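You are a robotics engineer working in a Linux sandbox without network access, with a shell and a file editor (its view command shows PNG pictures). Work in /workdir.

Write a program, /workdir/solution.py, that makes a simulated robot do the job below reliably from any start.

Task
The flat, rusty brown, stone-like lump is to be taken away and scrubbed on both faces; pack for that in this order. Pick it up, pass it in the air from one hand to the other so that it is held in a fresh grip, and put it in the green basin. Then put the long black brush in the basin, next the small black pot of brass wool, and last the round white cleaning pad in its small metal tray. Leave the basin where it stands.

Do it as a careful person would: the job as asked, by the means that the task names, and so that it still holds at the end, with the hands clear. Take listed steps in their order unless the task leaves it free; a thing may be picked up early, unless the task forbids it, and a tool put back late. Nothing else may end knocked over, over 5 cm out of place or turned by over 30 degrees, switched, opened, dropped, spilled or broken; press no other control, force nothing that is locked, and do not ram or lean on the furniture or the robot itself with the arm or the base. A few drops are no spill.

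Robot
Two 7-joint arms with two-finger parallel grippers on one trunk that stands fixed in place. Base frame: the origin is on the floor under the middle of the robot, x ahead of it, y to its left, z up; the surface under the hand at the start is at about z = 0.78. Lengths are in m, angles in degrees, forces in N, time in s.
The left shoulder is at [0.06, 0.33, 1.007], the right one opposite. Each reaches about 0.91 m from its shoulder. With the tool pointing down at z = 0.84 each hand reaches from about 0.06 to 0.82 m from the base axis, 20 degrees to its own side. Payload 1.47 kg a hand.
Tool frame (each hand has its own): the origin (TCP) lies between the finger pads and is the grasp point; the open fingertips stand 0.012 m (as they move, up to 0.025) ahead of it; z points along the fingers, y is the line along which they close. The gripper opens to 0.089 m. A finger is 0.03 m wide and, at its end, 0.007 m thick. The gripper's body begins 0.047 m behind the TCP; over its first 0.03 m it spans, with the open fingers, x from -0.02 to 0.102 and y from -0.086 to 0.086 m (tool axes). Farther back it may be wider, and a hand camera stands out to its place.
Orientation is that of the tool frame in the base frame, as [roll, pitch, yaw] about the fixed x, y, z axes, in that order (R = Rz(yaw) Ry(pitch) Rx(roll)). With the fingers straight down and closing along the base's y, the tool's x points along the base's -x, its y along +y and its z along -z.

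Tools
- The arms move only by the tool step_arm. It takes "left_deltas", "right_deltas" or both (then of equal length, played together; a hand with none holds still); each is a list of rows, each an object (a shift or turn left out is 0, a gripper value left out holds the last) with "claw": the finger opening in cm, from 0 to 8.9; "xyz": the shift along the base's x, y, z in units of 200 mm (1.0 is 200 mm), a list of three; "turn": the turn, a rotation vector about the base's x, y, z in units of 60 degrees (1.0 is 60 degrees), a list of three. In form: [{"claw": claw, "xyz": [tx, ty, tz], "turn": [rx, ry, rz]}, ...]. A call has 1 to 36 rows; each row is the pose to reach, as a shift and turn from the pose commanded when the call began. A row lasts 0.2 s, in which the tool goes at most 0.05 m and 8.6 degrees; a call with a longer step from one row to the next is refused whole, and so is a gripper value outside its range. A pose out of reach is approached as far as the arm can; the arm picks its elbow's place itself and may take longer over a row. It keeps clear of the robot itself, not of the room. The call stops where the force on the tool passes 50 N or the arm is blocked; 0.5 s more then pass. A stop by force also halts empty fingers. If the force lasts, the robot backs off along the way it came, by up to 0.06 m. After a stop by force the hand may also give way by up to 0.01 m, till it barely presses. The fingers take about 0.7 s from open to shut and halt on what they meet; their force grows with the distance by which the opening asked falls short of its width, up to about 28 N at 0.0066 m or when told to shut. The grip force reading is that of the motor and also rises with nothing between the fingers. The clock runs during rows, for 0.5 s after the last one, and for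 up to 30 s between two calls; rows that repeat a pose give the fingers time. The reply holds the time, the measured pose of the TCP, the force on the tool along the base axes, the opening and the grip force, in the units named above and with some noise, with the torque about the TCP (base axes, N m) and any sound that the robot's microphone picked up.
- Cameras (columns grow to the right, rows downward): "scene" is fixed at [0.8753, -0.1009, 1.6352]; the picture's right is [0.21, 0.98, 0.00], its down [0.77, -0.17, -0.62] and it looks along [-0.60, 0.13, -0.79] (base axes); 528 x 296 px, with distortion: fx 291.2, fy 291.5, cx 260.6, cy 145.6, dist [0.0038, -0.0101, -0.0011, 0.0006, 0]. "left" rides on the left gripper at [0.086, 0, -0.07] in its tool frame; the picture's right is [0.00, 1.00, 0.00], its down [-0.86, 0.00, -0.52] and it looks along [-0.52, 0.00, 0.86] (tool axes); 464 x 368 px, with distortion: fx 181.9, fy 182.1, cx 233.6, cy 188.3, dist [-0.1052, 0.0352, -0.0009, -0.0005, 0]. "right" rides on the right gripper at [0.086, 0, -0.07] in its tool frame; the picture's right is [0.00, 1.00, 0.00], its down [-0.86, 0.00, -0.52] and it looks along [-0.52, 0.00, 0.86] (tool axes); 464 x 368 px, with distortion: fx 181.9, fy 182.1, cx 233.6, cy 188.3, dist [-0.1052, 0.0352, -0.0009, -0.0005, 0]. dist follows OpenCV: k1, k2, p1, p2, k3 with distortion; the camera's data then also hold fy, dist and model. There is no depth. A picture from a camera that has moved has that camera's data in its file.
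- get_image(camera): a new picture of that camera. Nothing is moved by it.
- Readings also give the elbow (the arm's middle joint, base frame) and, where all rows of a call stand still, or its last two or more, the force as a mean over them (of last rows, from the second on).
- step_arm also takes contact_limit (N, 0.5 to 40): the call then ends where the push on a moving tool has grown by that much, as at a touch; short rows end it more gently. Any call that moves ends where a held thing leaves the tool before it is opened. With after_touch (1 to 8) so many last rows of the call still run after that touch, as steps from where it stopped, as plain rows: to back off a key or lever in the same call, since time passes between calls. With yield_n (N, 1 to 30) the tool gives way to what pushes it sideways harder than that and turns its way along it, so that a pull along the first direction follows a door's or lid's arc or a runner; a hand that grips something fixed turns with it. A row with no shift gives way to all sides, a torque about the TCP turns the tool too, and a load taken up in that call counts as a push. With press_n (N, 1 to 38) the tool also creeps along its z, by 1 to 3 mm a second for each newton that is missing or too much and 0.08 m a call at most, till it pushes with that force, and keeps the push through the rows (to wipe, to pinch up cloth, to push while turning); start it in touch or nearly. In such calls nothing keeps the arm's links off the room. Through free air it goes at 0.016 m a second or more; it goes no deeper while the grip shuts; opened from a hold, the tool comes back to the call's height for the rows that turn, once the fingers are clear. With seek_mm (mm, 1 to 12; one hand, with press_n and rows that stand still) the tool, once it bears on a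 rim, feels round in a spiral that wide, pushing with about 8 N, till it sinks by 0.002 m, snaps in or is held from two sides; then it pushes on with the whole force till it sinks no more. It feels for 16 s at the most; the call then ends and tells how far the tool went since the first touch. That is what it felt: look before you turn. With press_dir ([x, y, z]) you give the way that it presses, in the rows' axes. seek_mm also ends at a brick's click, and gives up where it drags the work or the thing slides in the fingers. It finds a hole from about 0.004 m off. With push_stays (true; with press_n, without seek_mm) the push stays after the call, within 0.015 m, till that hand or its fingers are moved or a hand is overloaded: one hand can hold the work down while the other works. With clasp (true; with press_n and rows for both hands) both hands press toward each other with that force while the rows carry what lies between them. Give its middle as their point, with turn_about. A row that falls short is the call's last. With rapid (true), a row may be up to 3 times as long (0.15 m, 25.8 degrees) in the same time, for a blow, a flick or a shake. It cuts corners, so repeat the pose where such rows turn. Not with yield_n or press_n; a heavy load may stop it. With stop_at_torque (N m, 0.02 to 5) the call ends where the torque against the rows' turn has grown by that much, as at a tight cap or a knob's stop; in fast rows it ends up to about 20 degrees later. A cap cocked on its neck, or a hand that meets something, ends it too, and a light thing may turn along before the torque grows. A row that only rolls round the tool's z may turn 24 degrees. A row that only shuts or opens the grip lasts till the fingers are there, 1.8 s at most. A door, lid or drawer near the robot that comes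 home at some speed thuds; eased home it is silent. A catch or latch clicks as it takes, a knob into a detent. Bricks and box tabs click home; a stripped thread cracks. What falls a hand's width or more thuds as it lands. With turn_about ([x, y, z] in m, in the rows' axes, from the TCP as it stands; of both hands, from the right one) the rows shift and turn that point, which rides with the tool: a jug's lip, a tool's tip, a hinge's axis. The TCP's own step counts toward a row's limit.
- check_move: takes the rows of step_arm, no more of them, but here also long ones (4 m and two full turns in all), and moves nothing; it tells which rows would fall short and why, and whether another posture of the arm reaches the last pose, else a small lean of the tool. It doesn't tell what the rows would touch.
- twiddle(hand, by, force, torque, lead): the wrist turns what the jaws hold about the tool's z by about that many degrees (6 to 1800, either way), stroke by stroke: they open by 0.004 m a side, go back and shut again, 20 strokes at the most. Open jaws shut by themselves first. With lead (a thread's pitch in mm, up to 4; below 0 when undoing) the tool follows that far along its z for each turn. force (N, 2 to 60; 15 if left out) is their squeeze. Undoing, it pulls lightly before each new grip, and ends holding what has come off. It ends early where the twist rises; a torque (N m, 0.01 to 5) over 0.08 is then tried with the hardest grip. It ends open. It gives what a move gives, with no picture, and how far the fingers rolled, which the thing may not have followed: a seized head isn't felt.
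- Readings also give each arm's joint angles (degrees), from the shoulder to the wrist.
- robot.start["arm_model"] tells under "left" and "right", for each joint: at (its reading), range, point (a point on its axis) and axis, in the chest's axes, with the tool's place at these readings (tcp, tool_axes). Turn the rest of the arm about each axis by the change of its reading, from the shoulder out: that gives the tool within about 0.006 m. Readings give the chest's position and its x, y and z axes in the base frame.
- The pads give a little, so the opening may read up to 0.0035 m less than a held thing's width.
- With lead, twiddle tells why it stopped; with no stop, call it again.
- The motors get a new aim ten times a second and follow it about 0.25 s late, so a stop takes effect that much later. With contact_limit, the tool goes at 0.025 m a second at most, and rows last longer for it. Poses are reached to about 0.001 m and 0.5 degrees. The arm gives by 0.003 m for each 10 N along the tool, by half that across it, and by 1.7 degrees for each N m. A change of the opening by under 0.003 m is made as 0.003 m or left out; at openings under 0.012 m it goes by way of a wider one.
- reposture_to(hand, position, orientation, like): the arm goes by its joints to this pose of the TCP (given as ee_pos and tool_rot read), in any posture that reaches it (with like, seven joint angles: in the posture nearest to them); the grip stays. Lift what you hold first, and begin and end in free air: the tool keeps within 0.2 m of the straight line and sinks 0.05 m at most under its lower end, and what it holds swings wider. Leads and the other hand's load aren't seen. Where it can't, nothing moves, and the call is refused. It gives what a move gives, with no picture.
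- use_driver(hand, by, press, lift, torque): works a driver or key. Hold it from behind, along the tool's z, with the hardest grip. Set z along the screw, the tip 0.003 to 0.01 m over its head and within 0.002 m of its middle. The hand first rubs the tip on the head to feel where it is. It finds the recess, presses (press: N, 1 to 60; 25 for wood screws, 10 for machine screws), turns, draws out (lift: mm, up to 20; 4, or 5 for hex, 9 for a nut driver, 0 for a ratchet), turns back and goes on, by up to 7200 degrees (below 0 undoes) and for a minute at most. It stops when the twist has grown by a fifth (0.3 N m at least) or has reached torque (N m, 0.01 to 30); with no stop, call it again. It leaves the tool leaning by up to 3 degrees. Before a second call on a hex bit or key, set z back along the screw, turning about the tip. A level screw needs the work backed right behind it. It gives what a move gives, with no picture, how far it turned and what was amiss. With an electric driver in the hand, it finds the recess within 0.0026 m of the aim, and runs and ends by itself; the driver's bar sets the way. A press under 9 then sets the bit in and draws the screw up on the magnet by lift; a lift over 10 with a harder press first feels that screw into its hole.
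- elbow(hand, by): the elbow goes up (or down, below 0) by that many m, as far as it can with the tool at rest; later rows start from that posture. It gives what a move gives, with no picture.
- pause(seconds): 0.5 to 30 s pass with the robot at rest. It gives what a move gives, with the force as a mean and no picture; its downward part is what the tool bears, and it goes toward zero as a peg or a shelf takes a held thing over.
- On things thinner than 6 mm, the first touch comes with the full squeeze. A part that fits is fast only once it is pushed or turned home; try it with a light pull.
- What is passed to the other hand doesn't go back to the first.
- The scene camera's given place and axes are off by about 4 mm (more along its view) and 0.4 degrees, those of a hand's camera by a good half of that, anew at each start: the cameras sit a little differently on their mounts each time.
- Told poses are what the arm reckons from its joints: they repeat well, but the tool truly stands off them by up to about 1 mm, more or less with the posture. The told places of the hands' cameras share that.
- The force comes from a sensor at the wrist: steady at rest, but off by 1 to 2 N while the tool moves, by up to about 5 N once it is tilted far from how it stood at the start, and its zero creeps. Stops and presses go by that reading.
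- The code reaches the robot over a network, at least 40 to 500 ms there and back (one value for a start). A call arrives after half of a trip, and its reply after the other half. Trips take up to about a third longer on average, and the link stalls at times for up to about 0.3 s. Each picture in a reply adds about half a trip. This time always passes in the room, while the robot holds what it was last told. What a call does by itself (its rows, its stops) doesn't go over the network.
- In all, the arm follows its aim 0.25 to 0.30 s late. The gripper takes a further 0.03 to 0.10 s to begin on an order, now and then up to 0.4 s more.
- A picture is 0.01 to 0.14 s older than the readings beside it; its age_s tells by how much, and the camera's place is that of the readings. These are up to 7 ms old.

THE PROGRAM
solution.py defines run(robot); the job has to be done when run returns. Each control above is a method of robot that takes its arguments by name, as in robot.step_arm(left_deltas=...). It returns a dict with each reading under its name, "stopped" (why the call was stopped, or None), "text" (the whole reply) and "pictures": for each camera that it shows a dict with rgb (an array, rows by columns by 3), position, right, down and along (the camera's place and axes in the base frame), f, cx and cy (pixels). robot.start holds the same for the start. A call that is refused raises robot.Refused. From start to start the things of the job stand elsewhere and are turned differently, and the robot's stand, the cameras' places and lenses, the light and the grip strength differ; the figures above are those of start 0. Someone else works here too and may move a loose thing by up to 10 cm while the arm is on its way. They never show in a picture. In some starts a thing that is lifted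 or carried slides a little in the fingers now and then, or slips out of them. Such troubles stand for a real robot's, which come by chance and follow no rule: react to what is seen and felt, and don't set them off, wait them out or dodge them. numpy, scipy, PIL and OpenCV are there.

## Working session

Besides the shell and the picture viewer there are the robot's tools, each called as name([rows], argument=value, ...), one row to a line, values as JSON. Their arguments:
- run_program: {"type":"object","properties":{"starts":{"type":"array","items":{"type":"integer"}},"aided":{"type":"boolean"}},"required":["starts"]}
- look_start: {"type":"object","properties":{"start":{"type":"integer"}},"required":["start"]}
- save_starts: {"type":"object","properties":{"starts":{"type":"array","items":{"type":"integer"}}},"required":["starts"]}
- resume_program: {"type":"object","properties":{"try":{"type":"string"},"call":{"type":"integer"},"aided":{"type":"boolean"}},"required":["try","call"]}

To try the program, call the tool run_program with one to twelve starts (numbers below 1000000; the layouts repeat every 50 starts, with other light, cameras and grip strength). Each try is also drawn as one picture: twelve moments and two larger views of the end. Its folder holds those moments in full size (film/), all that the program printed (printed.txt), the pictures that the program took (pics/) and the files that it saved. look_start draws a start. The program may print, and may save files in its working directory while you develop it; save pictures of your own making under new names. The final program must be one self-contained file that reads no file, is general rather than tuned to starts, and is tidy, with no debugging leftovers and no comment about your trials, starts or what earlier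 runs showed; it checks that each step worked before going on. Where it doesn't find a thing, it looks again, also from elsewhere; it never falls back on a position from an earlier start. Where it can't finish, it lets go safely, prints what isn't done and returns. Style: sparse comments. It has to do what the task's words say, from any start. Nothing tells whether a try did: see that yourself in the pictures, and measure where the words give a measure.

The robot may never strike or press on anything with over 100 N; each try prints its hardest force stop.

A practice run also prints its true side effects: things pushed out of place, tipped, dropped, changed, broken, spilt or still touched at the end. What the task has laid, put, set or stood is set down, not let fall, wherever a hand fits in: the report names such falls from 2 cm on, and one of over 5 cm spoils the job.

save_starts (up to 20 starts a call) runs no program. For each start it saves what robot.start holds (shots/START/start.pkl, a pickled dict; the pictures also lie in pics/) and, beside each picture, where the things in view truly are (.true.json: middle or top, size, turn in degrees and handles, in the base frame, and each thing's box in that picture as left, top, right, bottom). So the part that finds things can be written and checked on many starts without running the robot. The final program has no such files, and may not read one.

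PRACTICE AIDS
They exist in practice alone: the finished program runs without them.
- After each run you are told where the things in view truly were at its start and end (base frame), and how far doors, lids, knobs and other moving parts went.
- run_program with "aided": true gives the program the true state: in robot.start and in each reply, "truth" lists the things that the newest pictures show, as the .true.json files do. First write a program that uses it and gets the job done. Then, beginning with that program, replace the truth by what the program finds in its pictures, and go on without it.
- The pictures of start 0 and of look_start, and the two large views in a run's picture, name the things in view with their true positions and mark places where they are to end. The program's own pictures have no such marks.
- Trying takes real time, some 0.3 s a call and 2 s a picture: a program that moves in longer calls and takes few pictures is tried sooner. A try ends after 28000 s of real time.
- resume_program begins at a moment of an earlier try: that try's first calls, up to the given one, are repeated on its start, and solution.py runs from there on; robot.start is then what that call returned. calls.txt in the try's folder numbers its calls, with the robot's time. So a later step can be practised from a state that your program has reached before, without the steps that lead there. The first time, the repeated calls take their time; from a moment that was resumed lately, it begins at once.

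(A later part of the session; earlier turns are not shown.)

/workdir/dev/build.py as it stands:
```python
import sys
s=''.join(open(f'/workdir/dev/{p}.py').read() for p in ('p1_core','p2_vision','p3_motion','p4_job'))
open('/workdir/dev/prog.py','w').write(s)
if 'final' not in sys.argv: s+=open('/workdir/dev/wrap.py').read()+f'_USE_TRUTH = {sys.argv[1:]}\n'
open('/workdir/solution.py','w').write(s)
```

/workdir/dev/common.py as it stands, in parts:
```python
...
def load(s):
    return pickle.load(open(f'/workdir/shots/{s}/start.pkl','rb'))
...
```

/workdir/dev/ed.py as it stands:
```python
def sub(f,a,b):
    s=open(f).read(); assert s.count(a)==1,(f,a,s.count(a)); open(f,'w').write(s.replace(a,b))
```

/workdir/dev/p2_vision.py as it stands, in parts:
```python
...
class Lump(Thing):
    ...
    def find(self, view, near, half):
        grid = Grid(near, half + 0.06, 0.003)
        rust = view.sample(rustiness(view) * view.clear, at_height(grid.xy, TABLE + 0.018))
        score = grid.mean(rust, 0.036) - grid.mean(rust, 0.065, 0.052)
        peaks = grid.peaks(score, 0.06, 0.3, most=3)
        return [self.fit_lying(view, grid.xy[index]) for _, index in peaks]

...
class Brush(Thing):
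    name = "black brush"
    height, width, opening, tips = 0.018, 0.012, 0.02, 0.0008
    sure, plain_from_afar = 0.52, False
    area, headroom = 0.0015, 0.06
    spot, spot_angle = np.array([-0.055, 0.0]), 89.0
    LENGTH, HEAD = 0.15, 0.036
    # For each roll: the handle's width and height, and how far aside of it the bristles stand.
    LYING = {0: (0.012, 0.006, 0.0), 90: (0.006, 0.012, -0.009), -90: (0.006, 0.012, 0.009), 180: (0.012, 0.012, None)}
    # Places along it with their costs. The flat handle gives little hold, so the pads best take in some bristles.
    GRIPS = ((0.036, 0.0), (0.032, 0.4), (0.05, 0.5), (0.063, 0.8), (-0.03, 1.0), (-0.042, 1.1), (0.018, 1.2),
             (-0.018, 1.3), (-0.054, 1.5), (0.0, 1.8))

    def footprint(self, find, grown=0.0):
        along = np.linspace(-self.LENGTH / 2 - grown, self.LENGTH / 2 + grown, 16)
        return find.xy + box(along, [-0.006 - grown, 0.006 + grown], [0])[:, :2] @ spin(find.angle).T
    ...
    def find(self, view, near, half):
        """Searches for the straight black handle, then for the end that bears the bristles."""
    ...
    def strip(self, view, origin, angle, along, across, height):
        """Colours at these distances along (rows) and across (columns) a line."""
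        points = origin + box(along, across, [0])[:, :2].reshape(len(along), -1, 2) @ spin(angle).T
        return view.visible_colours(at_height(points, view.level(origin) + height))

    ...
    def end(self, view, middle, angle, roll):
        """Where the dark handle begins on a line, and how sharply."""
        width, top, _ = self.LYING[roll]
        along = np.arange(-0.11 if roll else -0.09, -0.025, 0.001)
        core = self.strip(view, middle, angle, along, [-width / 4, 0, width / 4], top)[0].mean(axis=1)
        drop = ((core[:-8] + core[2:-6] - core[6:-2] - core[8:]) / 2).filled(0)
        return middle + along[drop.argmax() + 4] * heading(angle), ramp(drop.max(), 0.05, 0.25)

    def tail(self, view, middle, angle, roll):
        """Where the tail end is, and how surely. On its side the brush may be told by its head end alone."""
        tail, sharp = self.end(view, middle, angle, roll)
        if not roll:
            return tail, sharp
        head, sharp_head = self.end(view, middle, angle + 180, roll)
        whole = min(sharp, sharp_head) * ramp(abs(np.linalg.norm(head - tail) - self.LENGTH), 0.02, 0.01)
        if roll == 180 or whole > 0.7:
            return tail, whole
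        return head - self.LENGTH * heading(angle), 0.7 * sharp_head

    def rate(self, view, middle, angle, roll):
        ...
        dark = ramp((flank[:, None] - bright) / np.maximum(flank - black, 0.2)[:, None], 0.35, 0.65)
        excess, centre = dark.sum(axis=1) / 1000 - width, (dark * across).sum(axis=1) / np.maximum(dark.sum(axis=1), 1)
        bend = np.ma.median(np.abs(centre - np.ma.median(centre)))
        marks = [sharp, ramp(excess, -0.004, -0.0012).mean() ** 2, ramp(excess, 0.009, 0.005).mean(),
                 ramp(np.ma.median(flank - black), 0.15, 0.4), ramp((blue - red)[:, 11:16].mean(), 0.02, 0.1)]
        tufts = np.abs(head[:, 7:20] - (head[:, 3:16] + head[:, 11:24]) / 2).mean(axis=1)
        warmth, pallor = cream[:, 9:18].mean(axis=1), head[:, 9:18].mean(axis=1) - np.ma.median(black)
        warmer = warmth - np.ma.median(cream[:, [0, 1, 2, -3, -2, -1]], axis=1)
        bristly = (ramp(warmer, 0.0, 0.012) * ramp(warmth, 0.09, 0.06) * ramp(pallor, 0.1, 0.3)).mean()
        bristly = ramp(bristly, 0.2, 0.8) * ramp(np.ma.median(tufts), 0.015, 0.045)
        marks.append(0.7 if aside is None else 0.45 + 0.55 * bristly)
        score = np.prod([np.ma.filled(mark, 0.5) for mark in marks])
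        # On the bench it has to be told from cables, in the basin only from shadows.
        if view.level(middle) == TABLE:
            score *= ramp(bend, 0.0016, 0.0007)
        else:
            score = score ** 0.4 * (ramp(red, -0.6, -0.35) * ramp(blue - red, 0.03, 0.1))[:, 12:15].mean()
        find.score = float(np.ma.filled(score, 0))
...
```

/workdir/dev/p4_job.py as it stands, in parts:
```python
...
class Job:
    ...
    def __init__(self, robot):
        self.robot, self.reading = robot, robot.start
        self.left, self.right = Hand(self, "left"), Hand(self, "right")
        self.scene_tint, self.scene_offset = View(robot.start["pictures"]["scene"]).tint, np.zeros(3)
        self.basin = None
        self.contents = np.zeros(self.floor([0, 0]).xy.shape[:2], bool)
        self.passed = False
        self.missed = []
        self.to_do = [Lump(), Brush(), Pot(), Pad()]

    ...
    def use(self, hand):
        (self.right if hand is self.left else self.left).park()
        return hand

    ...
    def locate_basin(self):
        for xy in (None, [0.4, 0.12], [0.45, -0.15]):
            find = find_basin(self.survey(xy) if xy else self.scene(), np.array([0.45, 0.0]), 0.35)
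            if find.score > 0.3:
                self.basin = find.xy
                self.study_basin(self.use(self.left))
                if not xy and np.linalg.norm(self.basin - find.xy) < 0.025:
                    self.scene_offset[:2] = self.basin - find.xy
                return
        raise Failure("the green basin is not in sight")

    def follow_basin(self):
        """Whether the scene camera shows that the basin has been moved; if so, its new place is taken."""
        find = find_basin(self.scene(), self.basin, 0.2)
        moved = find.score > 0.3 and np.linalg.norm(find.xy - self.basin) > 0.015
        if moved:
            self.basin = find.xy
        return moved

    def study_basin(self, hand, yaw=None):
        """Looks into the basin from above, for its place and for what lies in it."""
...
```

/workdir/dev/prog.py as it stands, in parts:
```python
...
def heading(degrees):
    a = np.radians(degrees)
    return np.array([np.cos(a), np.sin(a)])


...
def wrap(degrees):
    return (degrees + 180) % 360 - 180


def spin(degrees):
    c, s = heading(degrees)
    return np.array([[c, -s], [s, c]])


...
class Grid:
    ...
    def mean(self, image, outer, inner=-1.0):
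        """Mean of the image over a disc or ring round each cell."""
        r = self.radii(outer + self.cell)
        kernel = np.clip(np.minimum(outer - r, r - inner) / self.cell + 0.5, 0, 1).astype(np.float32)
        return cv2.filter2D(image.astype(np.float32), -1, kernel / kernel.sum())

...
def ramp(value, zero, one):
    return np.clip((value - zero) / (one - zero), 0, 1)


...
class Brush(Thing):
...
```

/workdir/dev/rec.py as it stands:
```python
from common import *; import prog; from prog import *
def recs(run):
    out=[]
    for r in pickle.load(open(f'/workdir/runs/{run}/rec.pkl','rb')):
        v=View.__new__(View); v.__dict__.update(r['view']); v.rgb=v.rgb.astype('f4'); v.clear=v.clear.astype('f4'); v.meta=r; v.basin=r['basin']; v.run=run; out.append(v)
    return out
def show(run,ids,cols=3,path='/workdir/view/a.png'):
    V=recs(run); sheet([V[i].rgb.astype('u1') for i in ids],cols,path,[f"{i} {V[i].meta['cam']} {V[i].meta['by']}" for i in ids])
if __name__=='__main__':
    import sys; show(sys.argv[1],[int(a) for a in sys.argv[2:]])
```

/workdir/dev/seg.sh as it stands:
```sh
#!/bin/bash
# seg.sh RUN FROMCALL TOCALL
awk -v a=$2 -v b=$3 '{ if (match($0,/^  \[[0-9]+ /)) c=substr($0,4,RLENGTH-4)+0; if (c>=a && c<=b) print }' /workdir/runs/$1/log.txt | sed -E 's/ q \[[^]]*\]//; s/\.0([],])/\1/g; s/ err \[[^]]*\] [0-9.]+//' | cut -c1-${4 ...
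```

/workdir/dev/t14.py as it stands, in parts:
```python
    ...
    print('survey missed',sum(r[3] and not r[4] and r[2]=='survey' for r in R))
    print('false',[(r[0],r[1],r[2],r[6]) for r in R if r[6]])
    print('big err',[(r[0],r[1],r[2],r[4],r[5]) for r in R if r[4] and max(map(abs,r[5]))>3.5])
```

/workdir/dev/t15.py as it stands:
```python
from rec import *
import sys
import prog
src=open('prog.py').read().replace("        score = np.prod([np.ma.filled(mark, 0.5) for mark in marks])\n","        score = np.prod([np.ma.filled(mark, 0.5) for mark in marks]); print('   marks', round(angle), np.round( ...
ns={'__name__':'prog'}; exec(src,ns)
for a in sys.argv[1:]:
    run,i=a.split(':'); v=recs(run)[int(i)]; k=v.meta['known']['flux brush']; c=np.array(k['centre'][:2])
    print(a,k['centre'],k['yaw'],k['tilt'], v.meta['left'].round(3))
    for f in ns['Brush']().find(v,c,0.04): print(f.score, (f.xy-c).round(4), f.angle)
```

```bash
cd /workdir/dev; cat > /tmp/e.py <<'E'
import sys; sys.path.insert(0,'/workdir/dev')
from ed import sub
sub('p2_vision.py','''        """Where the tail end is, and how surely. On its side the brush may be told by its head end alone."""
        tail, sharp = self.end(view, middle, angle, roll)
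        if not roll:
            return tail, sharp
        head, sharp_head = self.end(view, middle, angle + 180, roll)
''','''        """Where the tail end is, and how surely. It may have to be told from the handle's other end."""
        tail, sharp = self.end(view, middle, angle, roll)
        head, sharp_head = self.end(view, middle, angle + 180, roll)
        if not roll:
            reckoned = head - (self.LENGTH - self.HEAD) * heading(angle)
            in_sight = self.strip(view, reckoned, angle, [-0.006], [0], 0.006)[0].count()
            return (tail, sharp) if in_sight or sharp > 0.9 else (reckoned, 0.7 * sharp_head)
''')
sub('p2_vision.py','''        bristly = (ramp(warmer, 0.0, 0.012) * ramp(warmth, 0.09, 0.06) * ramp(pallor, 0.1, 0.3)).mean()
''','''        bristly = (ramp(warmer, 0.0, 0.012).filled(1) * ramp(warmth, 0.09, 0.06) * ramp(pallor, 0.1, 0.3)).mean()
''')
sub('p4_job.py','''        self.basin = None
        self.contents''','''        self.basin = self.basin_in_scene = None
        self.contents''')
sub('p4_job.py','''                self.basin = find.xy
                self.study_basin(self.use(self.left))
                if not xy and np.linalg.norm(self.basin - find.xy) < 0.025:
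                    self.scene_offset[:2] = self.basin - find.xy
                return
''','''                self.basin = self.basin_in_scene = find.xy
                self.study_basin(self.use(self.left))
                if not xy and np.linalg.norm(self.basin - find.xy) < 0.045:
                    self.scene_offset[:2] = self.basin - find.xy
                    self.basin_in_scene = self.basin
                return
''')
sub('p4_job.py','''        moved = find.score > 0.3 and np.linalg.norm(find.xy - self.basin) > 0.015
        if moved:
            self.basin = find.xy
        return moved
''','''        moved = find.score > 0.3 and np.linalg.norm(find.xy - [self.basin, self.basin_in_scene], axis=1).min() > 0.015
        if moved:
            self.basin = self.basin_in_scene = find.xy
        return moved
''')
E
python /tmp/e.py; python build.py; python t14.py /tmp/b.pkl; python - <<'E'
import pickle
A=pickle.load(open('/tmp/a.pkl','rb'));B=pickle.load(open('/tmp/b.pkl','rb'))
for a,b in zip(A,B):
    if a[4]!=b[4] and abs((a[4] or 0)-(b[4] or 0))>0.05 or [x for x in b[6] if x[0]>0.45]: print(a[:3],a[4:6],'->',b[4:])
E
```

```text
243 missed [('027_start109', 11, 'close_on'), ('027_start122', 11, 'close_on'), ('028_start141', 15, 'close_on'), ('028_start141', 16, 'look_closely'), ('028_start141', 17, 'look_closely'), ('028_start141', 20, 'look_closely'), ('029_start213', 14, 'close_on'), ('029_start213', 16, 'close_on'), ('029_start213', 17, 'look_closely'), ('029_start213', 20, 'close_on')]
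survey missed 10
false [('023_start207', 3, 'look_closely', [(0.32, [0.002, -0.004])]), ('024_start105', 13, 'survey', [(0.3, [0.001, -0.001])]), ('024_start107', 17, 'close_on', [(0.33, [0.002, -0.021])]), ('024_start115', 9, 'survey', [(0.31, [0.303, 0.353])]), ('024_start115', 11, 'close_on', [(0.37, [0.001, -0.023])]), ('024_start117', 12, 'survey', [(0.3, [0.303, 0.351])]), ('024_start118', 11, 'close_on', [(0.37, [0.002, -0.023])]), ('024_start123', 9, 'survey', [(0.36, [0.024, -0.125]), (0.31, [0.304, 0.352])]), ('025_start125', 9, 'survey', [(0.34, [0.3, 0.354]), (0.33, [0.025, -0.123])]), ('025_start129', 9, 'survey', [(0.35, [0.025, -0.123]), (0.31, [0.302, 0.354])]), ('025_start130', 10, 'look_closely', [(0.35, [0.002, -0.002])]), ('025_start130', 11, 'close_on', [(0.36, [0.004, -0.023])]), ('026_start124', 12, 'survey', [(0.35, [0.302, 0.353])]), ('026_start131', 18, 'survey', [(0.43, [0.137, 0.559]), (0.33, [0.268, 0.162]), (0.33, [0.196, 0.16])]), ('026_start131', 23, 'look_closely', [(0.33, [-0.001, 0.003])]), ('026_start133', 16, 'survey', [(0.3, [0.3, 0.352])]), ('026_start133', 18, 'close_on', [(0.37, [0.002, -0.021])]), ('026_start134', 17, 'close_on', [(0.4, [-0.01, -0.021])]), ('027_start109', 9, 'survey', [(0.38, [0.015, -0.153]), (0.32, [0.293, 0.324])]), ('027_start109', 12, 'look_closely', [(0.4, [0.006, -0.054])]), ('027_start109', 13, 'close_on', [(0.36, [0.002, -0.017])]), ('027_start110', 9, 'survey', [(0.3, [0.001, -0.003])]), ('027_start110', 11, 'close_on', [(0.36, [0.002, -0.023])]), ('027_start133', 9, 'survey', [(0.32, [0.3, 0.351])]), ('027_start139', 9, 'survey', [(0.35, [0.3, 0.352])]), ('027_start139', 11, 'close_on', [(0.35, [0.002, -0.021])]), ('027_start142', 13, 'look_closely', [(0.35, [-0.148, 0.014])]), ('027_start144', 9, 'survey',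 [(0.35, [0.002, -0.007])]), ('027_start175', 9, 'survey', [(0.39, [0.024, -0.126]), (0.31, [0.303, 0.352])]), ('028_start109', 9, 'survey', [(0.38, [0.014, -0.154]), (0.33, [-0.047, 0.247]), (0.31, [0.293, 0.324])]), ('028_start136', 11, 'close_on', [(0.4, [0.001, -0.014])]), ('028_start137', 12, 'survey', [(0.31, [0.305, 0.353])]), ('028_start137', 13, 'look_closely', [(0.38, [-0.0, -0.001])]), ('028_start137', 14, 'close_on', [(0.62, [0.0, -0.004])]), ('028_start138', 9, 'survey', [(0.34, [0.303, 0.358])]), ('028_start141', 16, 'look_closely', [(0.32, [0.034, 0.01])]), ('028_start141', 18, 'survey', [(0.42, [0.425, -0.079]), (0.41, [0.312, 0.319]), (0.39, [0.312, 0.318]), (0.36, [0.354, -0.082])]), ('028_start141', 19, 'survey', [(0.67, [0.292, 0.317])]), ('028_start141', 26, 'look_closely', [(0.43, [0.002, 0.0])]), ('028_start143', 10, 'look_closely', [(0.35, [-0.002, 0.001])]), ('028_start164', 10, 'look_closely', [(0.33, [-0.0, 0.0])]), ('029_start204', 16, 'look_closely', [(0.35, [0.001, -0.002])]), ('029_start205', 12, 'survey', [(0.36, [0.589, 0.483])]), ('029_start227', 10, 'look_closely', [(0.31, [0.001, -0.021])]), ('029_start231', 9, 'survey', [(0.3, [0.136, 0.563])]), ('029_start241', 10, 'survey', [(0.37, [0.002, -0.001])]), ('029_start241', 11, 'look_closely', [(0.34, [0.003, 0.0])]), ('029_start241', 13, 'look_closely', [(0.45, [0.003, 0.0])]), ('029_start241', 14, 'close_on', [(0.36, [0.002, 0.0])]), ('029_start245', 9, 'survey', [(0.57, [0.033, 0.272])]), ('029_start246', 12, 'survey', [(0.32, [0.029, 0.272])])]
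big err [('026_start134', 19, 'close_on', 0.45, [3.9, 1.0]), ('027_start142', 12, 'survey', 1.0, [-4.6, -2.4]), ('029_start213', 12, 'close_on', 0.7, [8.3, -0.2]), ('029_start241', 12, 'close_on', 0.7, [5.4, 0.7]), ('029_start248', 12, 'survey', 0.86, [3.7, -2.1])]
('024_start107', 17, 'close_on') (0.82, [-1.1, -0.7]) -> (0.88, [-1.1, -0.7], [(0.33, [0.002, -0.021])])
('024_start115', 11, 'close_on') (0.49, [-2.1, -0.2]) -> (0.98, [-2.1, -0.2], [(0.37, [0.001, -0.023])])
('025_start125', 11, 'close_on') (0.5, [-1.1, -1.3]) -> (0.99, [-1.1, -1.3], [])
('025_start126', 11, 'close_on') (0.49, [-2.1, -0.4]) -> (0.98, [-2.1, -0.4], [])
('026_start131', 21, 'close_on') (0.5, [0.4, -1.1]) -> (1.0, [0.4, -1.1], [])
('026_start132', 14, 'close_on') (0.46, [-1.9, 0.5]) -> (0.93, [-1.9, 0.5], [])
('026_start134', 17, 'close_on') (0.95, [-0.9, -0.8]) -> (1.0, [-0.9, -0.8], [(0.4, [-0.01, -0.021])])
('027_start117', 11, 'close_on') (0.49, [-0.1, -0.5]) -> (0.99, [-0.1, -0.5], [])
('027_start121', 14, 'close_on') (0.5, [-0.1, -0.9]) -> (1.0, [-0.1, -0.9], [])
('027_start122', 18, 'close_on') (0.5, [0.1, -1.6]) -> (0.99, [0.1, -1.6], [])
('027_start135', 11, 'close_on') (0.43, [-1.1, -1.2]) -> (0.85, [-1.1, -1.2], [])
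('027_start139', 11, 'close_on') (0.7, [-0.1, -0.6]) -> (0.93, [-0.1, -0.6], [(0.35, [0.002, -0.021])])
('028_start107', 11, 'close_on') (0.46, [-1.1, -1.1]) -> (0.93, [-1.1, -1.1], [])
('028_start109', 11, 'close_on') (0.49, [-2.0, 0.4]) -> (0.97, [-2.0, 0.4], [])
('028_start120', 11, 'close_on') (0.49, [-1.0, -1.4]) -> (0.98, [-1.0, -1.4], [])
('028_start122', 11, 'close_on') ([], []) -> (0.69, [2.9, -1.2], [])
('028_start135', 11, 'close_on') (0.44, [-1.1, -0.9]) -> (0.87, [-1.1, -0.9], [])
('028_start137', 14, 'close_on') (0.69, [3.0, 0.7]) -> (0.69, [3.0, 0.7], [(0.62, [0.0, -0.004])])
('028_start138', 11, 'close_on') (0.49, [-0.1, -2.4]) -> (0.98, [-0.1, -2.4], [])
('028_start140', 11, 'close_on') (0.48, [-1.1, -1.3]) -> (0.95, [-1.1, -1.3], [])
('028_start141', 19, 'survey') ([], []) -> ([], [], [(0.67, [0.292, 0.317])])
('028_start141', 25, 'close_on') (0.5, [-0.6, 0.1]) -> (1.0, [-0.6, 0.1], [])
('028_start141', 27, 'close_on') (0.5, [-0.5, -0.1]) -> (1.0, [-0.5, -0.1], [])
('029_start204', 15, 'close_on') ([], []) -> (0.45, [0.7, -1.4], [])
('029_start204', 17, 'close_on') (0.32, [0.7, -1.5]) -> (0.63, [0.7, -1.5], [])
('029_start205', 15, 'close_on') (0.5, [-1.1, 0.2]) -> (1.0, [-1.1, 0.2], [])
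('029_start213', 12, 'close_on') ([], []) -> (0.7, [8.3, -0.2], [])
('029_start213', 22, 'close_on') (0.89, [1.4, 1.0]) -> (0.99, [1.4, 1.0], [])
('029_start219', 11, 'close_on') (0.48, [-2.1, -0.5]) -> (0.97, [-2.1, -0.5], [])
('029_start227', 11, 'close_on') (0.5, [-2.1, 0.4]) -> (0.99, [-2.1, 0.4], [])
('029_start231', 12, 'close_on') (0.5, [-1.6, -0.7]) -> (1.0, [-1.6, -0.7], [])
('029_start241', 12, 'close_on') ([], []) -> (0.7, [5.4, 0.7], [])
('029_start245', 9, 'survey') (1.0, [0.9, -0.7]) -> (1.0, [0.9, -0.7], [(0.57, [0.033, 0.272])])
('029_start245', 11, 'close_on') (0.49, [-0.1, -0.2]) -> (0.98, [-0.1, -0.2], [])
('029_start246', 14, 'close_on') (0.5, [0.0, 0.3]) -> (1.0, [0.0, 0.3], [])
('029_start247', 11, 'close_on') (0.49, [-0.1, -1.4]) -> (0.99, [-0.1, -1.4], [])
('029_start248', 14, 'close_on') (0.49, [-0.3, -2.0]) -> (0.98, [-0.3, -2.0], [])
('029_start249', 11, 'close_on') (0.48, [-2.1, -0.9]) -> (0.96, [-2.1, -0.9], [])
```

```bash
cd /workdir/dev; python t15.py 029_start213:12 029_start213:14 029_start213:17 029_start213:20 | grep -v "\[0\.  " ; python - <<'E'
from rec import *
np.set_printoptions(linewidth=250,precision=1,suppress=True)
for run,i in [('029_start213',12),('029_start213',14),('029_start213',16),('029_start213',17),('029_start213',20),('029_start213',22),('029_start241',12),('029_start204',15)]:
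    v=recs(run)[i]; k=v.meta['known']['flux brush']; c=np.array(k['centre'][:2]); b=Brush()
    al=np.arange(0.024,0.082,0.002)
    s=b.strip(v,c,k['yaw'],al,[-0.003,0,0.003],0.006)
    print(run,i,s[0].mean(axis=1).filled(0))
    print('   seen from', np.arange(-0.09,0,0.001)[~np.ma.getmaskarray(b.strip(v,c,k['yaw'],np.arange(-0.09,0,0.001),[0],0.006)[0])[:,0]][0].round(3))
print(al*1000)
E
```

```text
029_start213:12 [0.657, -0.11, 0.789] -174.0 0 [ 3.200e-01  4.700e-01  1.101e+00 -2.240e-01 -7.000e-03  2.830e+01]
   marks 187 [0.7 1.  1.  1.  1.  1. ] bend 0.0003999450734771303
   marks 12 [0.7  0.11 1.   1.   1.   0.47] bend 0.0009585013780521181
   marks 200 [1.   0.11 1.   1.   0.   0.45] bend 0.00047741125351957064
   marks 182 [0.7  0.36 1.   1.   1.   0.45] bend 0.0009439654024574432
   marks -1 [0.7  0.02 0.94 0.   0.   0.47] bend 0.003210298537462488
   marks 187 [0.59 0.01 1.   1.   1.   0.45] bend 0.001169542017043012
   marks 14 [0.4  0.03 1.   1.   1.   0.45] bend 0.0004207135829748705
   marks 184 [0.13 0.07 1.   1.   0.42 0.45] bend 0.001248473937444488
   marks 186 [0.01 1.   1.   1.   1.   0.7 ] bend 0.0001628810327423025
   marks 271 [0.04 0.47 0.9  0.89 0.   0.45] bend 0.001469925693487321
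   marks 102 [1.   0.15 0.99 1.   0.   0.45] bend 0.0020488737351337886
   marks 282 [0.24 0.23 1.   1.   0.   0.45] bend 0.0012836891220779445
   marks 67 [1.   0.24 0.95 0.53 1.   0.45] bend 0.00250982761859472
   marks 247 [0.54 0.2  1.   0.18 1.   0.45] bend 0.002768704804299039
   marks 188 [0.61 0.04 1.   1.   1.   1.  ] bend 0.0009167697371241913
0.7 [-0.0083 -0.0007] 187.2132259607315
0.026343483924918178 [ 0.0019 -0.0262] 12.048562303185463
0.0 [ 0.0393 -0.0621] 20.44598388671875
0.08347982546025977 [ 0.021  -0.0274] 181.63443645834923
0.0 [-0.11    0.1062] -0.9850809574127197
0.0012560050600974515 [ 0.0232 -0.1083] 186.75179522112012
0.004761841465260403 [-0.024  -0.0306] 13.869186401367188
0.0006786286137268199 [-0.0879 -0.0056] 184.4642744064331
0.010023226232308212 [0.0174 0.003 ] 185.51805877685547
0.0 [0.0035 0.141 ] 90.90205526351929
0.0 [0.0082 0.0684] 102.47467041015625
0.0 [ 0.001  -0.0965] 66.8447036743164
0.01848399598977229 [ 0.0661 -0.0587] 187.7119140625
029_start213:14 [0.657, -0.11, 0.789] -174.0 0 [ 3.200e-01  4.700e-01  1.101e+00 -2.240e-01 -7.000e-03  2.830e+01]
   marks 17 [1.   0.07 1.   1.   0.76 0.78] bend 0.0013132705935297066
   marks 7 [1.   0.47 1.   1.   1.   0.45] bend 0.00037897838157716074
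   marks 201 [1.   0.17 1.   1.   0.   0.45] bend 0.0004197732392624742
   marks 180 [0.7  0.1  1.   1.   1.   0.45] bend 0.0006847130306551585
   marks 187 [0.7  0.04 1.   1.   1.   0.96] bend 0.0011310258366253208
   marks 7 [0.76 0.47 1.   1.   1.   0.45] bend 0.00016054349217312156
   marks 187 [0.38 0.19 1.   1.   0.73 0.45] bend 0.0004799664620380318
   marks 4 [0.7  0.02 0.87 0.08 0.   0.45] bend 0.0029415794240153074
   marks 13 [0.47 0.02 1.   1.   1.   0.45] bend 0.0004532056066921064
   marks 185 [0.1 1.  1.  1.  1.  0.5] bend 0.00014736097186318327
   marks 102 [0.39 0.83 1.   1.   0.   0.45] bend 0.0006443471464736097
   marks 282 [0.19 0.69 0.81 0.95 0.   0.45] bend 0.000771755688416201
   marks 156 [0.8  0.3  0.97 0.67 1.   0.45] bend 0.0010343850554795162
   marks 89 [0.7  0.3  1.   0.83 1.   0.45] bend 0.0015698773526883027
   marks 175 [0.7  0.1  1.   1.   1.   0.88] bend 0.0003312077778663562
   marks 114 [1.   0.5  0.91 0.35 1.   0.45] bend 0.003643415150285217
   marks 281 [0.06 0.01 1.   0.93 0.   0.45] bend 0.0005481296128615044
   marks 26 [0.36 0.03 0.96 0.   0.15 0.46] bend 0.001970102190260569
   marks 206 [0.82 0.01 1.   0.   0.29 0.45] bend 0.0018211514940362158
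0.014128236636614644 [-0.0034 -0.0293] 16.780772864818573
0.21324598379667276 [0.0011 0.0005] 6.70111083984375
0.0 [ 0.0395 -0.0618] 20.52169895172119
0.031484677625104616 [ 0.039 -0.025] 180.3443145751953
0.01232561844339698 [ 0.0368 -0.1053] 187.16769313812256
0.16089324700424978 [-0.0073 -0.0008] 6.677703082561493
0.0 [-0.109   0.1053] 3.5542194843292236
0.004062582537583586 [-0.0184 -0.0293] 12.630059540271759
0.05087585487866139 [0.0233 0.0039] 185.3759765625
0.0 [0.0014 0.1007] 102.02547287940979
0.044917840671657994 [-0.0344 -0.083 ] 156.3018035888672
0.002625520429658694 [ 0.0733 -0.111 ] 89.26191291213036
0.062453491535474366 [ 0.0341 -0.0242] 174.65701967477798
0.0 [ 0.042  -0.0398] 114.01374369859695
0.0 [0.0327 0.1102] 101.41179525107145
0.0 [-0.049   0.1226] 26.067352294921875
029_start213:17 [0.657, -0.11, 0.789] -174.0 0 [ 3.200e-01  4.700e-01  1.101e+00 -2.240e-01 -7.000e-03  2.830e+01]
   marks 17 [1.   0.02 1.   1.   0.59 0.56] bend 0.00104728772189965
   marks 197 [1.   0.01 1.   1.   0.51 0.45] bend 0.0008623826438768534
   marks 180 [0.7  0.08 1.   1.   1.   0.45] bend 0.0008646890972503207
   marks 102 [0.21 0.   1.   1.   0.   0.45] bend 0.0003079003734933537
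   marks 282 [0.13 0.   1.   1.   0.   0.45] bend 0.0005740341912199921
   marks 201 [0.7  0.06 1.   0.96 0.06 0.45] bend 0.00031538647789363934
   marks -2 [0.06 0.07 0.82 1.   0.   0.45] bend 0.0013173840568889293
   marks 178 [1.   0.04 0.82 0.95 0.   0.45] bend 0.0007559208305518157
   marks 15 [1.   0.09 0.88 1.   1.   0.45] bend 0.0013325279224081625
   marks 195 [0.51 0.01 1.   1.   1.   0.65] bend 0.0006205991150079271
   marks 102 [1.   0.46 1.   0.83 0.   0.45] bend 0.0008977508945920832
   marks 282 [0.14 0.95 1.   0.88 0.   0.45] bend 0.000658978699695216
   marks 180 [0.15 0.4  1.   1.   0.88 0.45] bend 0.0024676597195645595
   marks 360 [0.14 0.39 1.   1.   0.69 0.45] bend 0.004735950966629313
   marks 186 [0.03 1.   1.   1.   1.   0.45] bend 4.767946523246227e-05
   marks 175 [0.7  0.06 1.   1.   1.   0.54] bend 0.00016266537262677282
   marks 90 [0.92 0.25 0.94 0.07 1.   0.45] bend 0.006376223158814339
   marks 270 [0.7  0.33 0.91 0.   1.   0.45] bend 0.003909535604763672
   marks 101 [1.   0.06 1.   0.   1.   0.45] bend 0.005653489445878798
   marks 281 [1.   0.03 0.99 0.   1.   0.45] bend 0.006334946460865621
   marks 101 [1.   0.01 0.98 0.   0.   0.45] bend 0.0018140233978463012
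   marks 281 [0.19 0.   1.   1.   0.   0.45] bend 0.000499634728658153
0.0 [0.0239 0.0033] 6.798530578613281
0.003817750899646888 [-0.0134 -0.0323] 17.168854355812073
0.021135920787052218 [ 0.03   -0.0268] 179.72383531928062
0.0 [0.0323 0.1096] 102.07311391830444
0.0009555544536425701 [ 0.0047 -0.0724] 201.39997482299805
0.0 [-0.082   0.1061] -2.2039437294006348
0.010207818959590793 [-0.0788 -0.0451] 15.414405496208929
0.0 [0.012  0.0452] 101.96249771118164
0.0 [-0.071  -0.0014] 179.73066449165344
0.013587226867674843 [0.0521 0.0066] 185.5797233581543
0.021731958775059356 [ 0.046  -0.0254] 174.50999780744314
0.0 [ 0.022 -0.084] 90.05778248608112
0.0 [ 0.0658 -0.0436] 100.83148193359375
0.0 [ 0.0088 -0.0705] 21.0948486328125
0.0 [0.0463 0.0423] 101.43484783172607
029_start213:20 [0.657, -0.11, 0.789] -174.0 0 [ 0.595 -0.118  0.845  0.087  0.111  6.8  ]
   marks 18 [1.   0.03 1.   1.   0.7  0.61] bend 0.0013761257149940602
   marks 198 [1.   0.03 1.   1.   0.79 0.46] bend 0.00225807582629901
   marks 7 [1.   0.57 1.   1.   1.   0.45] bend 0.0005585619726979107
   marks 102 [1.   0.55 0.96 1.   0.   0.6 ] bend 0.0005010408858731109
   marks 282 [0.57 0.66 0.94 1.   0.   0.47] bend 0.0003269731469525425
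   marks 201 [0.7  0.14 0.98 1.   0.   0.45] bend 0.0007257113865723823
   marks 180 [0.7  0.4  1.   1.   1.   0.45] bend 0.0006540052510701904
   marks 105 [1.   0.51 1.   1.   0.   0.45] bend 0.000390995852924844
   marks 285 [0.54 0.58 0.99 1.   0.   0.45] bend 0.00045612699108865695
   marks 190 [1.   0.12 1.   1.   1.   0.45] bend 0.001737807365751108
   marks -1 [0.7  0.   0.94 0.   0.4  0.45] bend 0.0006380862336165404
   marks 23 [0.7  0.01 1.   1.   0.39 0.45] bend 0.001507419773386422
   marks 91 [0.7  0.24 1.   0.73 1.   0.45] bend 0.004681184044435089
   marks 189 [0.09 1.   1.   1.   1.   0.45] bend 0.0005600313833523834
   marks 4 [0.71 0.42 1.   1.   1.   0.45] bend 0.0004581456648927178
   marks 184 [0.18 0.08 1.   1.   0.48 0.46] bend 0.0016121036535327285
   marks 161 [0.87 0.32 0.98 0.96 1.   0.45] bend 0.0016339934738659064
0.0032831851059807963 [-0.0154 -0.033 ] 17.99638319015503
0.25640937650948153 [ 0.0024 -0.0004] 6.957275390625
0.0 [0.0394 0.0751] 102.25909423828125
0.0 [ 0.0397 -0.0623] 21.107635498046875
0.12694442401010614 [ 0.031  -0.0277] 179.6989288330078
0.0 [0.0411 0.07  ] 104.59189796447754
0.0 [ 0.0582 -0.1015] 10.15320909023285
0.0 [-0.112   0.1047] -1.12799072265625
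0.00014884865716141882 [-0.0584 -0.0456] 23.291792571544647
0.0 [ 0.0616 -0.1142] 91.39678592793643
0.03930360317230341 [0.0399 0.003 ] 189.15234565734863
0.1332418376456329 [-0.0061 -0.0007] 4.149755170568824
0.0 [ 0.0682 -0.0328] 90.76776739541947
0.0 [-0.0311 -0.0837] 160.70065979659557
029_start213 12 [4.  4.  4.  4.  4.  3.9 3.9 3.8 3.7 3.6 3.9 4.1 4.1 4.2 4.7 4.2 4.5 4.3 4.5 4.5 4.5 4.5 4.4 4.6 4.4 4.9 4.6 5.  4.7]
   seen from -0.06
029_start213 14 [4.  4.  4.  4.  3.9 3.9 3.9 3.8 3.7 3.6 4.  4.1 4.1 4.  4.5 4.5 4.5 4.3 4.7 4.2 4.7 4.3 4.7 4.2 4.7 4.7 5.  4.8 4.9]
   seen from -0.071
029_start213 16 [4.1 4.1 4.1 4.1 4.1 4.1 4.  3.9 3.9 3.8 4.1 4.1 4.1 4.1 4.2 4.2 4.3 4.8 4.5 4.7 4.6 4.9 4.6 4.7 4.7 5.  5.  5.  4.9]
   seen from -0.068
029_start213 17 [4.2 4.2 4.2 4.2 4.2 4.2 4.1 4.1 4.1 4.  4.1 4.2 4.1 4.3 4.9 4.7 4.8 4.7 4.9 4.7 4.7 4.8 4.7 5.  4.7 4.9 5.  5.1 5.1]
   seen from -0.072
029_start213 20 [4.  4.  4.  4.  4.  4.  3.9 3.9 3.8 3.7 4.  4.2 4.2 4.3 5.  4.5 5.  4.5 4.7 4.7 4.5 4.8 4.6 4.8 3.9 4.9 4.6 4.9 4.5]
   seen from -0.066
029_start213 22 [4.  4.  4.  4.  4.  3.9 3.9 3.8 3.7 3.6 4.1 4.1 4.1 4.1 4.9 4.4 4.8 4.  5.  4.4 4.8 4.4 4.8 4.6 4.8 4.8 4.5 5.1 4.6]
   seen from -0.078
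029_start241 12 [4.2 4.2 4.2 4.2 4.2 4.2 4.1 4.1 4.  3.9 4.5 4.6 4.6 5.  5.  5.  4.9 5.1 4.6 5.2 4.6 5.1 4.6 5.1 4.9 5.1 4.9 5.1 5.1]
   seen from -0.059
029_start204 15 [3.8 3.8 3.8 3.8 3.8 3.8 3.8 3.8 3.8 3.7 4.  4.4 4.5 4.6 4.6 4.5 4.7 4.7 4.6 4.8 4.6 4.8 4.7 4.9 4.7 5.  4.9 5.  4.9]
   seen from -0.09
[24. 26. 28. 30. 32. 34. 36. 38. 40. 42. 44. 46. 48. 50. 52. 54. 56. 58. 60. 62. 64. 66. 68. 70. 72. 74. 76. 78. 80.]
```

```bash
cd /workdir/dev; cat > /tmp/e.py <<'E'
import sys; sys.path.insert(0,'/workdir/dev')
from ed import sub
sub('p2_vision.py','''            reckoned = head - (self.LENGTH - self.HEAD) * heading(angle)
            in_sight = self.strip(view, reckoned, angle, [-0.006], [0], 0.006)[0].count()
''','''            reckoned = head - self.TO_TUFTS * heading(angle)
            in_sight = self.strip(view, reckoned, angle, [-0.012], [0], 0.006)[0].count()
''')
sub('p2_vision.py','''    LENGTH, HEAD = 0.15, 0.036
''','''    LENGTH, HEAD, TO_TUFTS = 0.15, 0.036, 0.123
''')
sub('t14.py','''    print('false',[(r[0],r[1],r[2],r[6]) for r in R if r[6]])''','''    print('false',sum(len(r[6]) for r in R),[(r[0],r[1],r[2],r[6]) for r in R if r[6] and r[6][0][0]>0.45])''')
E
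python /tmp/e.py; python build.py; python t14.py /tmp/c.pkl; python - <<'E'
import pickle
A=pickle.load(open('/tmp/b.pkl','rb'));B=pickle.load(open('/tmp/c.pkl','rb'))
for a,b in zip(A,B):
    if a[4:6]!=b[4:6]: print(a[:3],a[4:6],'->',b[4:])
E
```

```text
243 missed [('027_start109', 11, 'close_on'), ('027_start122', 11, 'close_on'), ('028_start141', 15, 'close_on'), ('028_start141', 16, 'look_closely'), ('028_start141', 17, 'look_closely'), ('028_start141', 20, 'look_closely'), ('029_start213', 14, 'close_on'), ('029_start213', 20, 'close_on')]
survey missed 10
false 63 [('028_start137', 14, 'close_on', [(0.62, [0.0, -0.004])]), ('028_start141', 19, 'survey', [(0.67, [0.292, 0.317])]), ('029_start245', 9, 'survey', [(0.57, [0.033, 0.272])])]
big err [('026_start134', 19, 'close_on', 0.45, [3.9, 1.0]), ('027_start142', 12, 'survey', 1.0, [-4.6, -2.4]), ('029_start213', 16, 'close_on', 0.68, [7.0, 0.3]), ('029_start248', 12, 'survey', 0.86, [3.7, -2.1])]
('028_start122', 11, 'close_on') (0.69, [2.9, -1.2]) -> (0.7, [-3.1, -1.4], [])
('029_start213', 12, 'close_on') (0.7, [8.3, -0.2]) -> (0.7, [-0.7, -0.4], [])
('029_start213', 16, 'close_on') ([], []) -> (0.68, [7.0, 0.3], [])
('029_start213', 17, 'look_closely') ([], []) -> (0.7, [2.8, -0.5], [])
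('029_start241', 12, 'close_on') (0.7, [5.4, 0.7]) -> (0.7, [-3.5, 0.4], [])
```

```bash
cd /workdir/dev; python - <<'E'
from rec import *
np.set_printoptions(linewidth=250,precision=3,suppress=True)
for run,i in [('029_start213',14),('029_start213',20)]:
    v=recs(run)[i]; k=v.meta['known']['flux brush']; c=np.array(k['centre'][:2]); b=Brush()
    T=Brush.tail
    def tail(s,view,middle,angle,roll):
        r=T(s,view,middle,angle,roll)
        m=(middle-c)@spin(k['yaw'])
        if abs(m[1])<0.005 and abs(wrap(angle-k['yaw']))<8: print(i,'middle',m,'tail',(r[0]-c)@spin(k['yaw']),r[1],'neck',(s.end(view,middle,angle+180,0)[0]-c)@spin(k['yaw']), s.end(view,middle,angle+180,0)[1])
        return r
    Brush.tail=tail; b.find(v,c,0.04); Brush.tail=T
E
```

```text
14 middle [-0.01  -0.001] tail [-0.064 -0.001] 0.0 neck [0.074 0.001] 1.0
14 middle [0.046 0.   ] tail [-0.004 -0.   ] 0.38388347625732305 neck [0.082 0.001] 0.7563083966573094
14 middle [-0.063 -0.001] tail [-0.108 -0.   ] 0.10172863006591716 neck [ 0.015 -0.002] 0.14532661437988167
20 middle [-0.001  0.001] tail [-0.06 -0.  ] 0.0 neck [0.073 0.002] 1.0
20 middle [-0.058  0.   ] tail [-0.124 -0.003] 0.08734134038289645 neck [-0.001  0.003] 0.1247733434041378
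20 middle [ 0.05  -0.001] tail [ 0.011 -0.   ] 0.18000698089599163 neck [ 0.081 -0.002] 0.7062762578328465
```

```bash
cd /workdir/dev; cat > /tmp/e.py <<'E'
import sys; sys.path.insert(0,'/workdir/dev')
from ed import sub
sub('p2_vision.py','''        """Where the tail end is, and how surely. It may have to be told from the handle's other end."""
        tail, sharp = self.end(view, middle, angle, roll)
        head, sharp_head = self.end(view, middle, angle + 180, roll)
        if not roll:
            reckoned = head - self.TO_TUFTS * heading(angle)
            in_sight = self.strip(view, reckoned, angle, [-0.012], [0], 0.006)[0].count()
            return (tail, sharp) if in_sight or sharp > 0.9 else (reckoned, 0.7 * sharp_head)
''','''        """Where the tail end is, and how surely. Where it doesn't show, it is reckoned from the head."""
        tail, sharp = self.end(view, middle, angle, roll)
        if not roll:
            along = np.arange(0, 0.09, 0.001)
            core = self.strip(view, middle, angle, along, [-0.003, 0, 0.003], 0.006)[0].mean(axis=1)
            tufts = np.ma.filled(core > core[:20].mean() + 0.3, False)
            reckoned = middle + (along[tufts.argmax()] - self.TO_TUFTS) * heading(angle)
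            in_sight = self.strip(view, reckoned, angle, [-0.012], [0], 0.006)[0].count()
            return (tail, sharp) if in_sight or sharp > 0.9 else (reckoned, 0.7 * tufts.any())
        head, sharp_head = self.end(view, middle, angle + 180, roll)
''')
sub('p2_vision.py','0.15, 0.036, 0.123','0.15, 0.036, 0.125')
E
python /tmp/e.py; python build.py; python t14.py /tmp/c.pkl; python - <<'E'
import pickle
A=pickle.load(open('/tmp/b.pkl','rb'));B=pickle.load(open('/tmp/c.pkl','rb'))
for a,b in zip(A,B):
    if a[4:6]!=b[4:6]: print(a[:3],a[4:6],'->',b[4:])
E
```

```text
243 missed [('027_start109', 11, 'close_on'), ('027_start122', 11, 'close_on'), ('028_start141', 15, 'close_on'), ('028_start141', 16, 'look_closely'), ('028_start141', 17, 'look_closely'), ('028_start141', 20, 'look_closely')]
survey missed 10
false 59 [('028_start137', 14, 'close_on', [(0.62, [0.0, -0.004])]), ('028_start141', 19, 'survey', [(0.67, [0.292, 0.317])]), ('029_start245', 9, 'survey', [(0.57, [0.033, 0.272])])]
big err [('026_start134', 19, 'close_on', 0.45, [3.9, 1.0]), ('027_start142', 12, 'survey', 1.0, [-4.6, -2.4]), ('029_start213', 16, 'close_on', 0.69, [6.0, 0.3]), ('029_start248', 12, 'survey', 0.86, [3.7, -2.1])]
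('028_start122', 11, 'close_on') (0.69, [2.9, -1.2]) -> (0.7, [-2.1, -1.5], [])
('029_start213', 12, 'close_on') (0.7, [8.3, -0.2]) -> (0.7, [1.3, -0.3], [(0.33, [-0.024, -0.001])])
('029_start213', 14, 'close_on') ([], []) -> (0.7, [1.9, -0.4], [])
('029_start213', 16, 'close_on') ([], []) -> (0.69, [6.0, 0.3], [])
('029_start213', 17, 'look_closely') ([], []) -> (0.7, [0.9, -0.5], [])
('029_start213', 20, 'close_on') ([], []) -> (0.7, [2.2, 0.2], [])
('029_start241', 12, 'close_on') (0.7, [5.4, 0.7]) -> (0.7, [-1.5, 0.5], [])
```

```bash
cd /workdir/dev; ./seg.sh 029_start231 48 72 200 | grep -v MOVED | grep -v "^  \[" ; ./seg.sh 029_start241 48 120 200 | grep -v MOVED | grep -v "^  \[" | grep -v "pic "
```

```text
  pic 10 right survey call 50
  find black brush pic 10 score 0.97 [0.495, -0.35] ang 253 roll 0 ERR [-0.2, 2.5] yaw -0.0 tilt 0
  grip ('right', [0.484, -0.384, 0.805], [0, 0, 73], 'cost 0.33', False)
  pic 11 right look_closely call 52
  find black brush pic 11 score 0.72 [0.494, -0.351] ang 252 roll 0 ERR [-0.6, 1.1] yaw -0.7 tilt 0
  grip ('right', [0.484, -0.385, 0.805], [0, 0, 72], 'cost 0.34', False)
CLOSE_ON black brush
  pic 12 right close_on call 56
  find black brush pic 12 score 0.50 [0.495, -0.35] ang 252 roll 0 ERR [-0.2, 1.7] yaw -0.6 tilt 0
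  squeeze right 0.012 27.7 [-0.3, -0.1, -0.6]
PUT_IN_BASIN black brush
  place [0.324, 0.077, 0.809] [-0, 0, 61] rel [-0.048, 0.028] room 0.008
  pic 13 scene follow_basin call 63
  follow False
  pic 14 right study_basin call 71
  basin [0.388, 0.08] [-2, 0] taken cm2 65.04
  gained True 15.7
PACK pot of brass wool
PICK pot of brass wool
  pic 15 scene sightings call 72
  find pot of brass wool pic 15 score 0.95 [0.591, 0.08] ang 0 roll 0.0 ERR [1.2, 0.5] yaw -90.0 tilt 0
  grip ('left', [0.591, 0.08, 0.812], [0, 0, 20], 'cost 0.63', False)
  grip ('left', [0.316, -0.095, 0.805], [0, 0, 19], 'cost 0.88', False)
  grip ('left', [0.317, -0.094, 0.805], [0, 0, 19], 'cost 1.19', False)
CLOSE_ON black brush
  grip ('left', [0.34, -0.087, 0.81], [28, 10, 19], 'cost 1.48', False)
CLOSE_ON black brush
  squeeze left 0.0121 25.3 [0.5, -1.3, 2.3]
  place [0.32, 0.16, 0.814] [-13, -27, -116] rel [-0.036, 0] room 0.006
PUT_IN_BASIN black brush
  place [0.32, 0.16, 0.814] [-13, -27, -116] rel [-0.036, 0] room 0.006
  follow False
  basin [0.34, 0.128] [0, -2] taken cm2 67.6
  gained True 15.9
PACK pot of brass wool
PICK pot of brass wool
  grip ('left', [0.54, 0.128, 0.812], [0, -0, -20], 'cost 0.42', False)
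  grip ('left', [0.544, 0.13, 0.812], [0, -0, -20], 'cost 0.82', False)
CLOSE_ON pot of brass wool
  squeeze left 0.0672 24.4 [-0.1, 0.2, 3]
PUT_IN_BASIN pot of brass wool
  place [0.38, 0.172, 0.816] [-0, 0, -146] rel [0.04, 0.044] room 0.009
  follow False
  basin [0.342, 0.128] [2, -2] taken cm2 108.96000000000001
  gained True 40.7
PACK cleaning pad
PICK cleaning pad
  grip ('left', [0.63, 0.121, 0.802], [0, -0, -20], 'cost 0.00', False)
  grip ('left', [0.632, 0.122, 0.802], [0, -0, -20], 'cost 0.00', False)
CLOSE_ON cleaning pad
  squeeze left 0.0544 24.6 [0.2, -0.6, -0.7]
PUT_IN_BASIN cleaning pad
  place [0.282, 0.164, 0.806] [-0, 0, -26] rel [-0.06, 0.036] room 0.007
  SLID call 111 t 257-262 left cleaning pad [-3, 1, 16] -> [-3, -0, 3] tilt 0 -> 1 z 0.932 w 0.0541 
  follow False
  basin [0.342, 0.128] [2, -2] taken cm2 135.44
  gained True 26.0
All four things are in the basin.
cpu 12 s pics 27 calls 120
```

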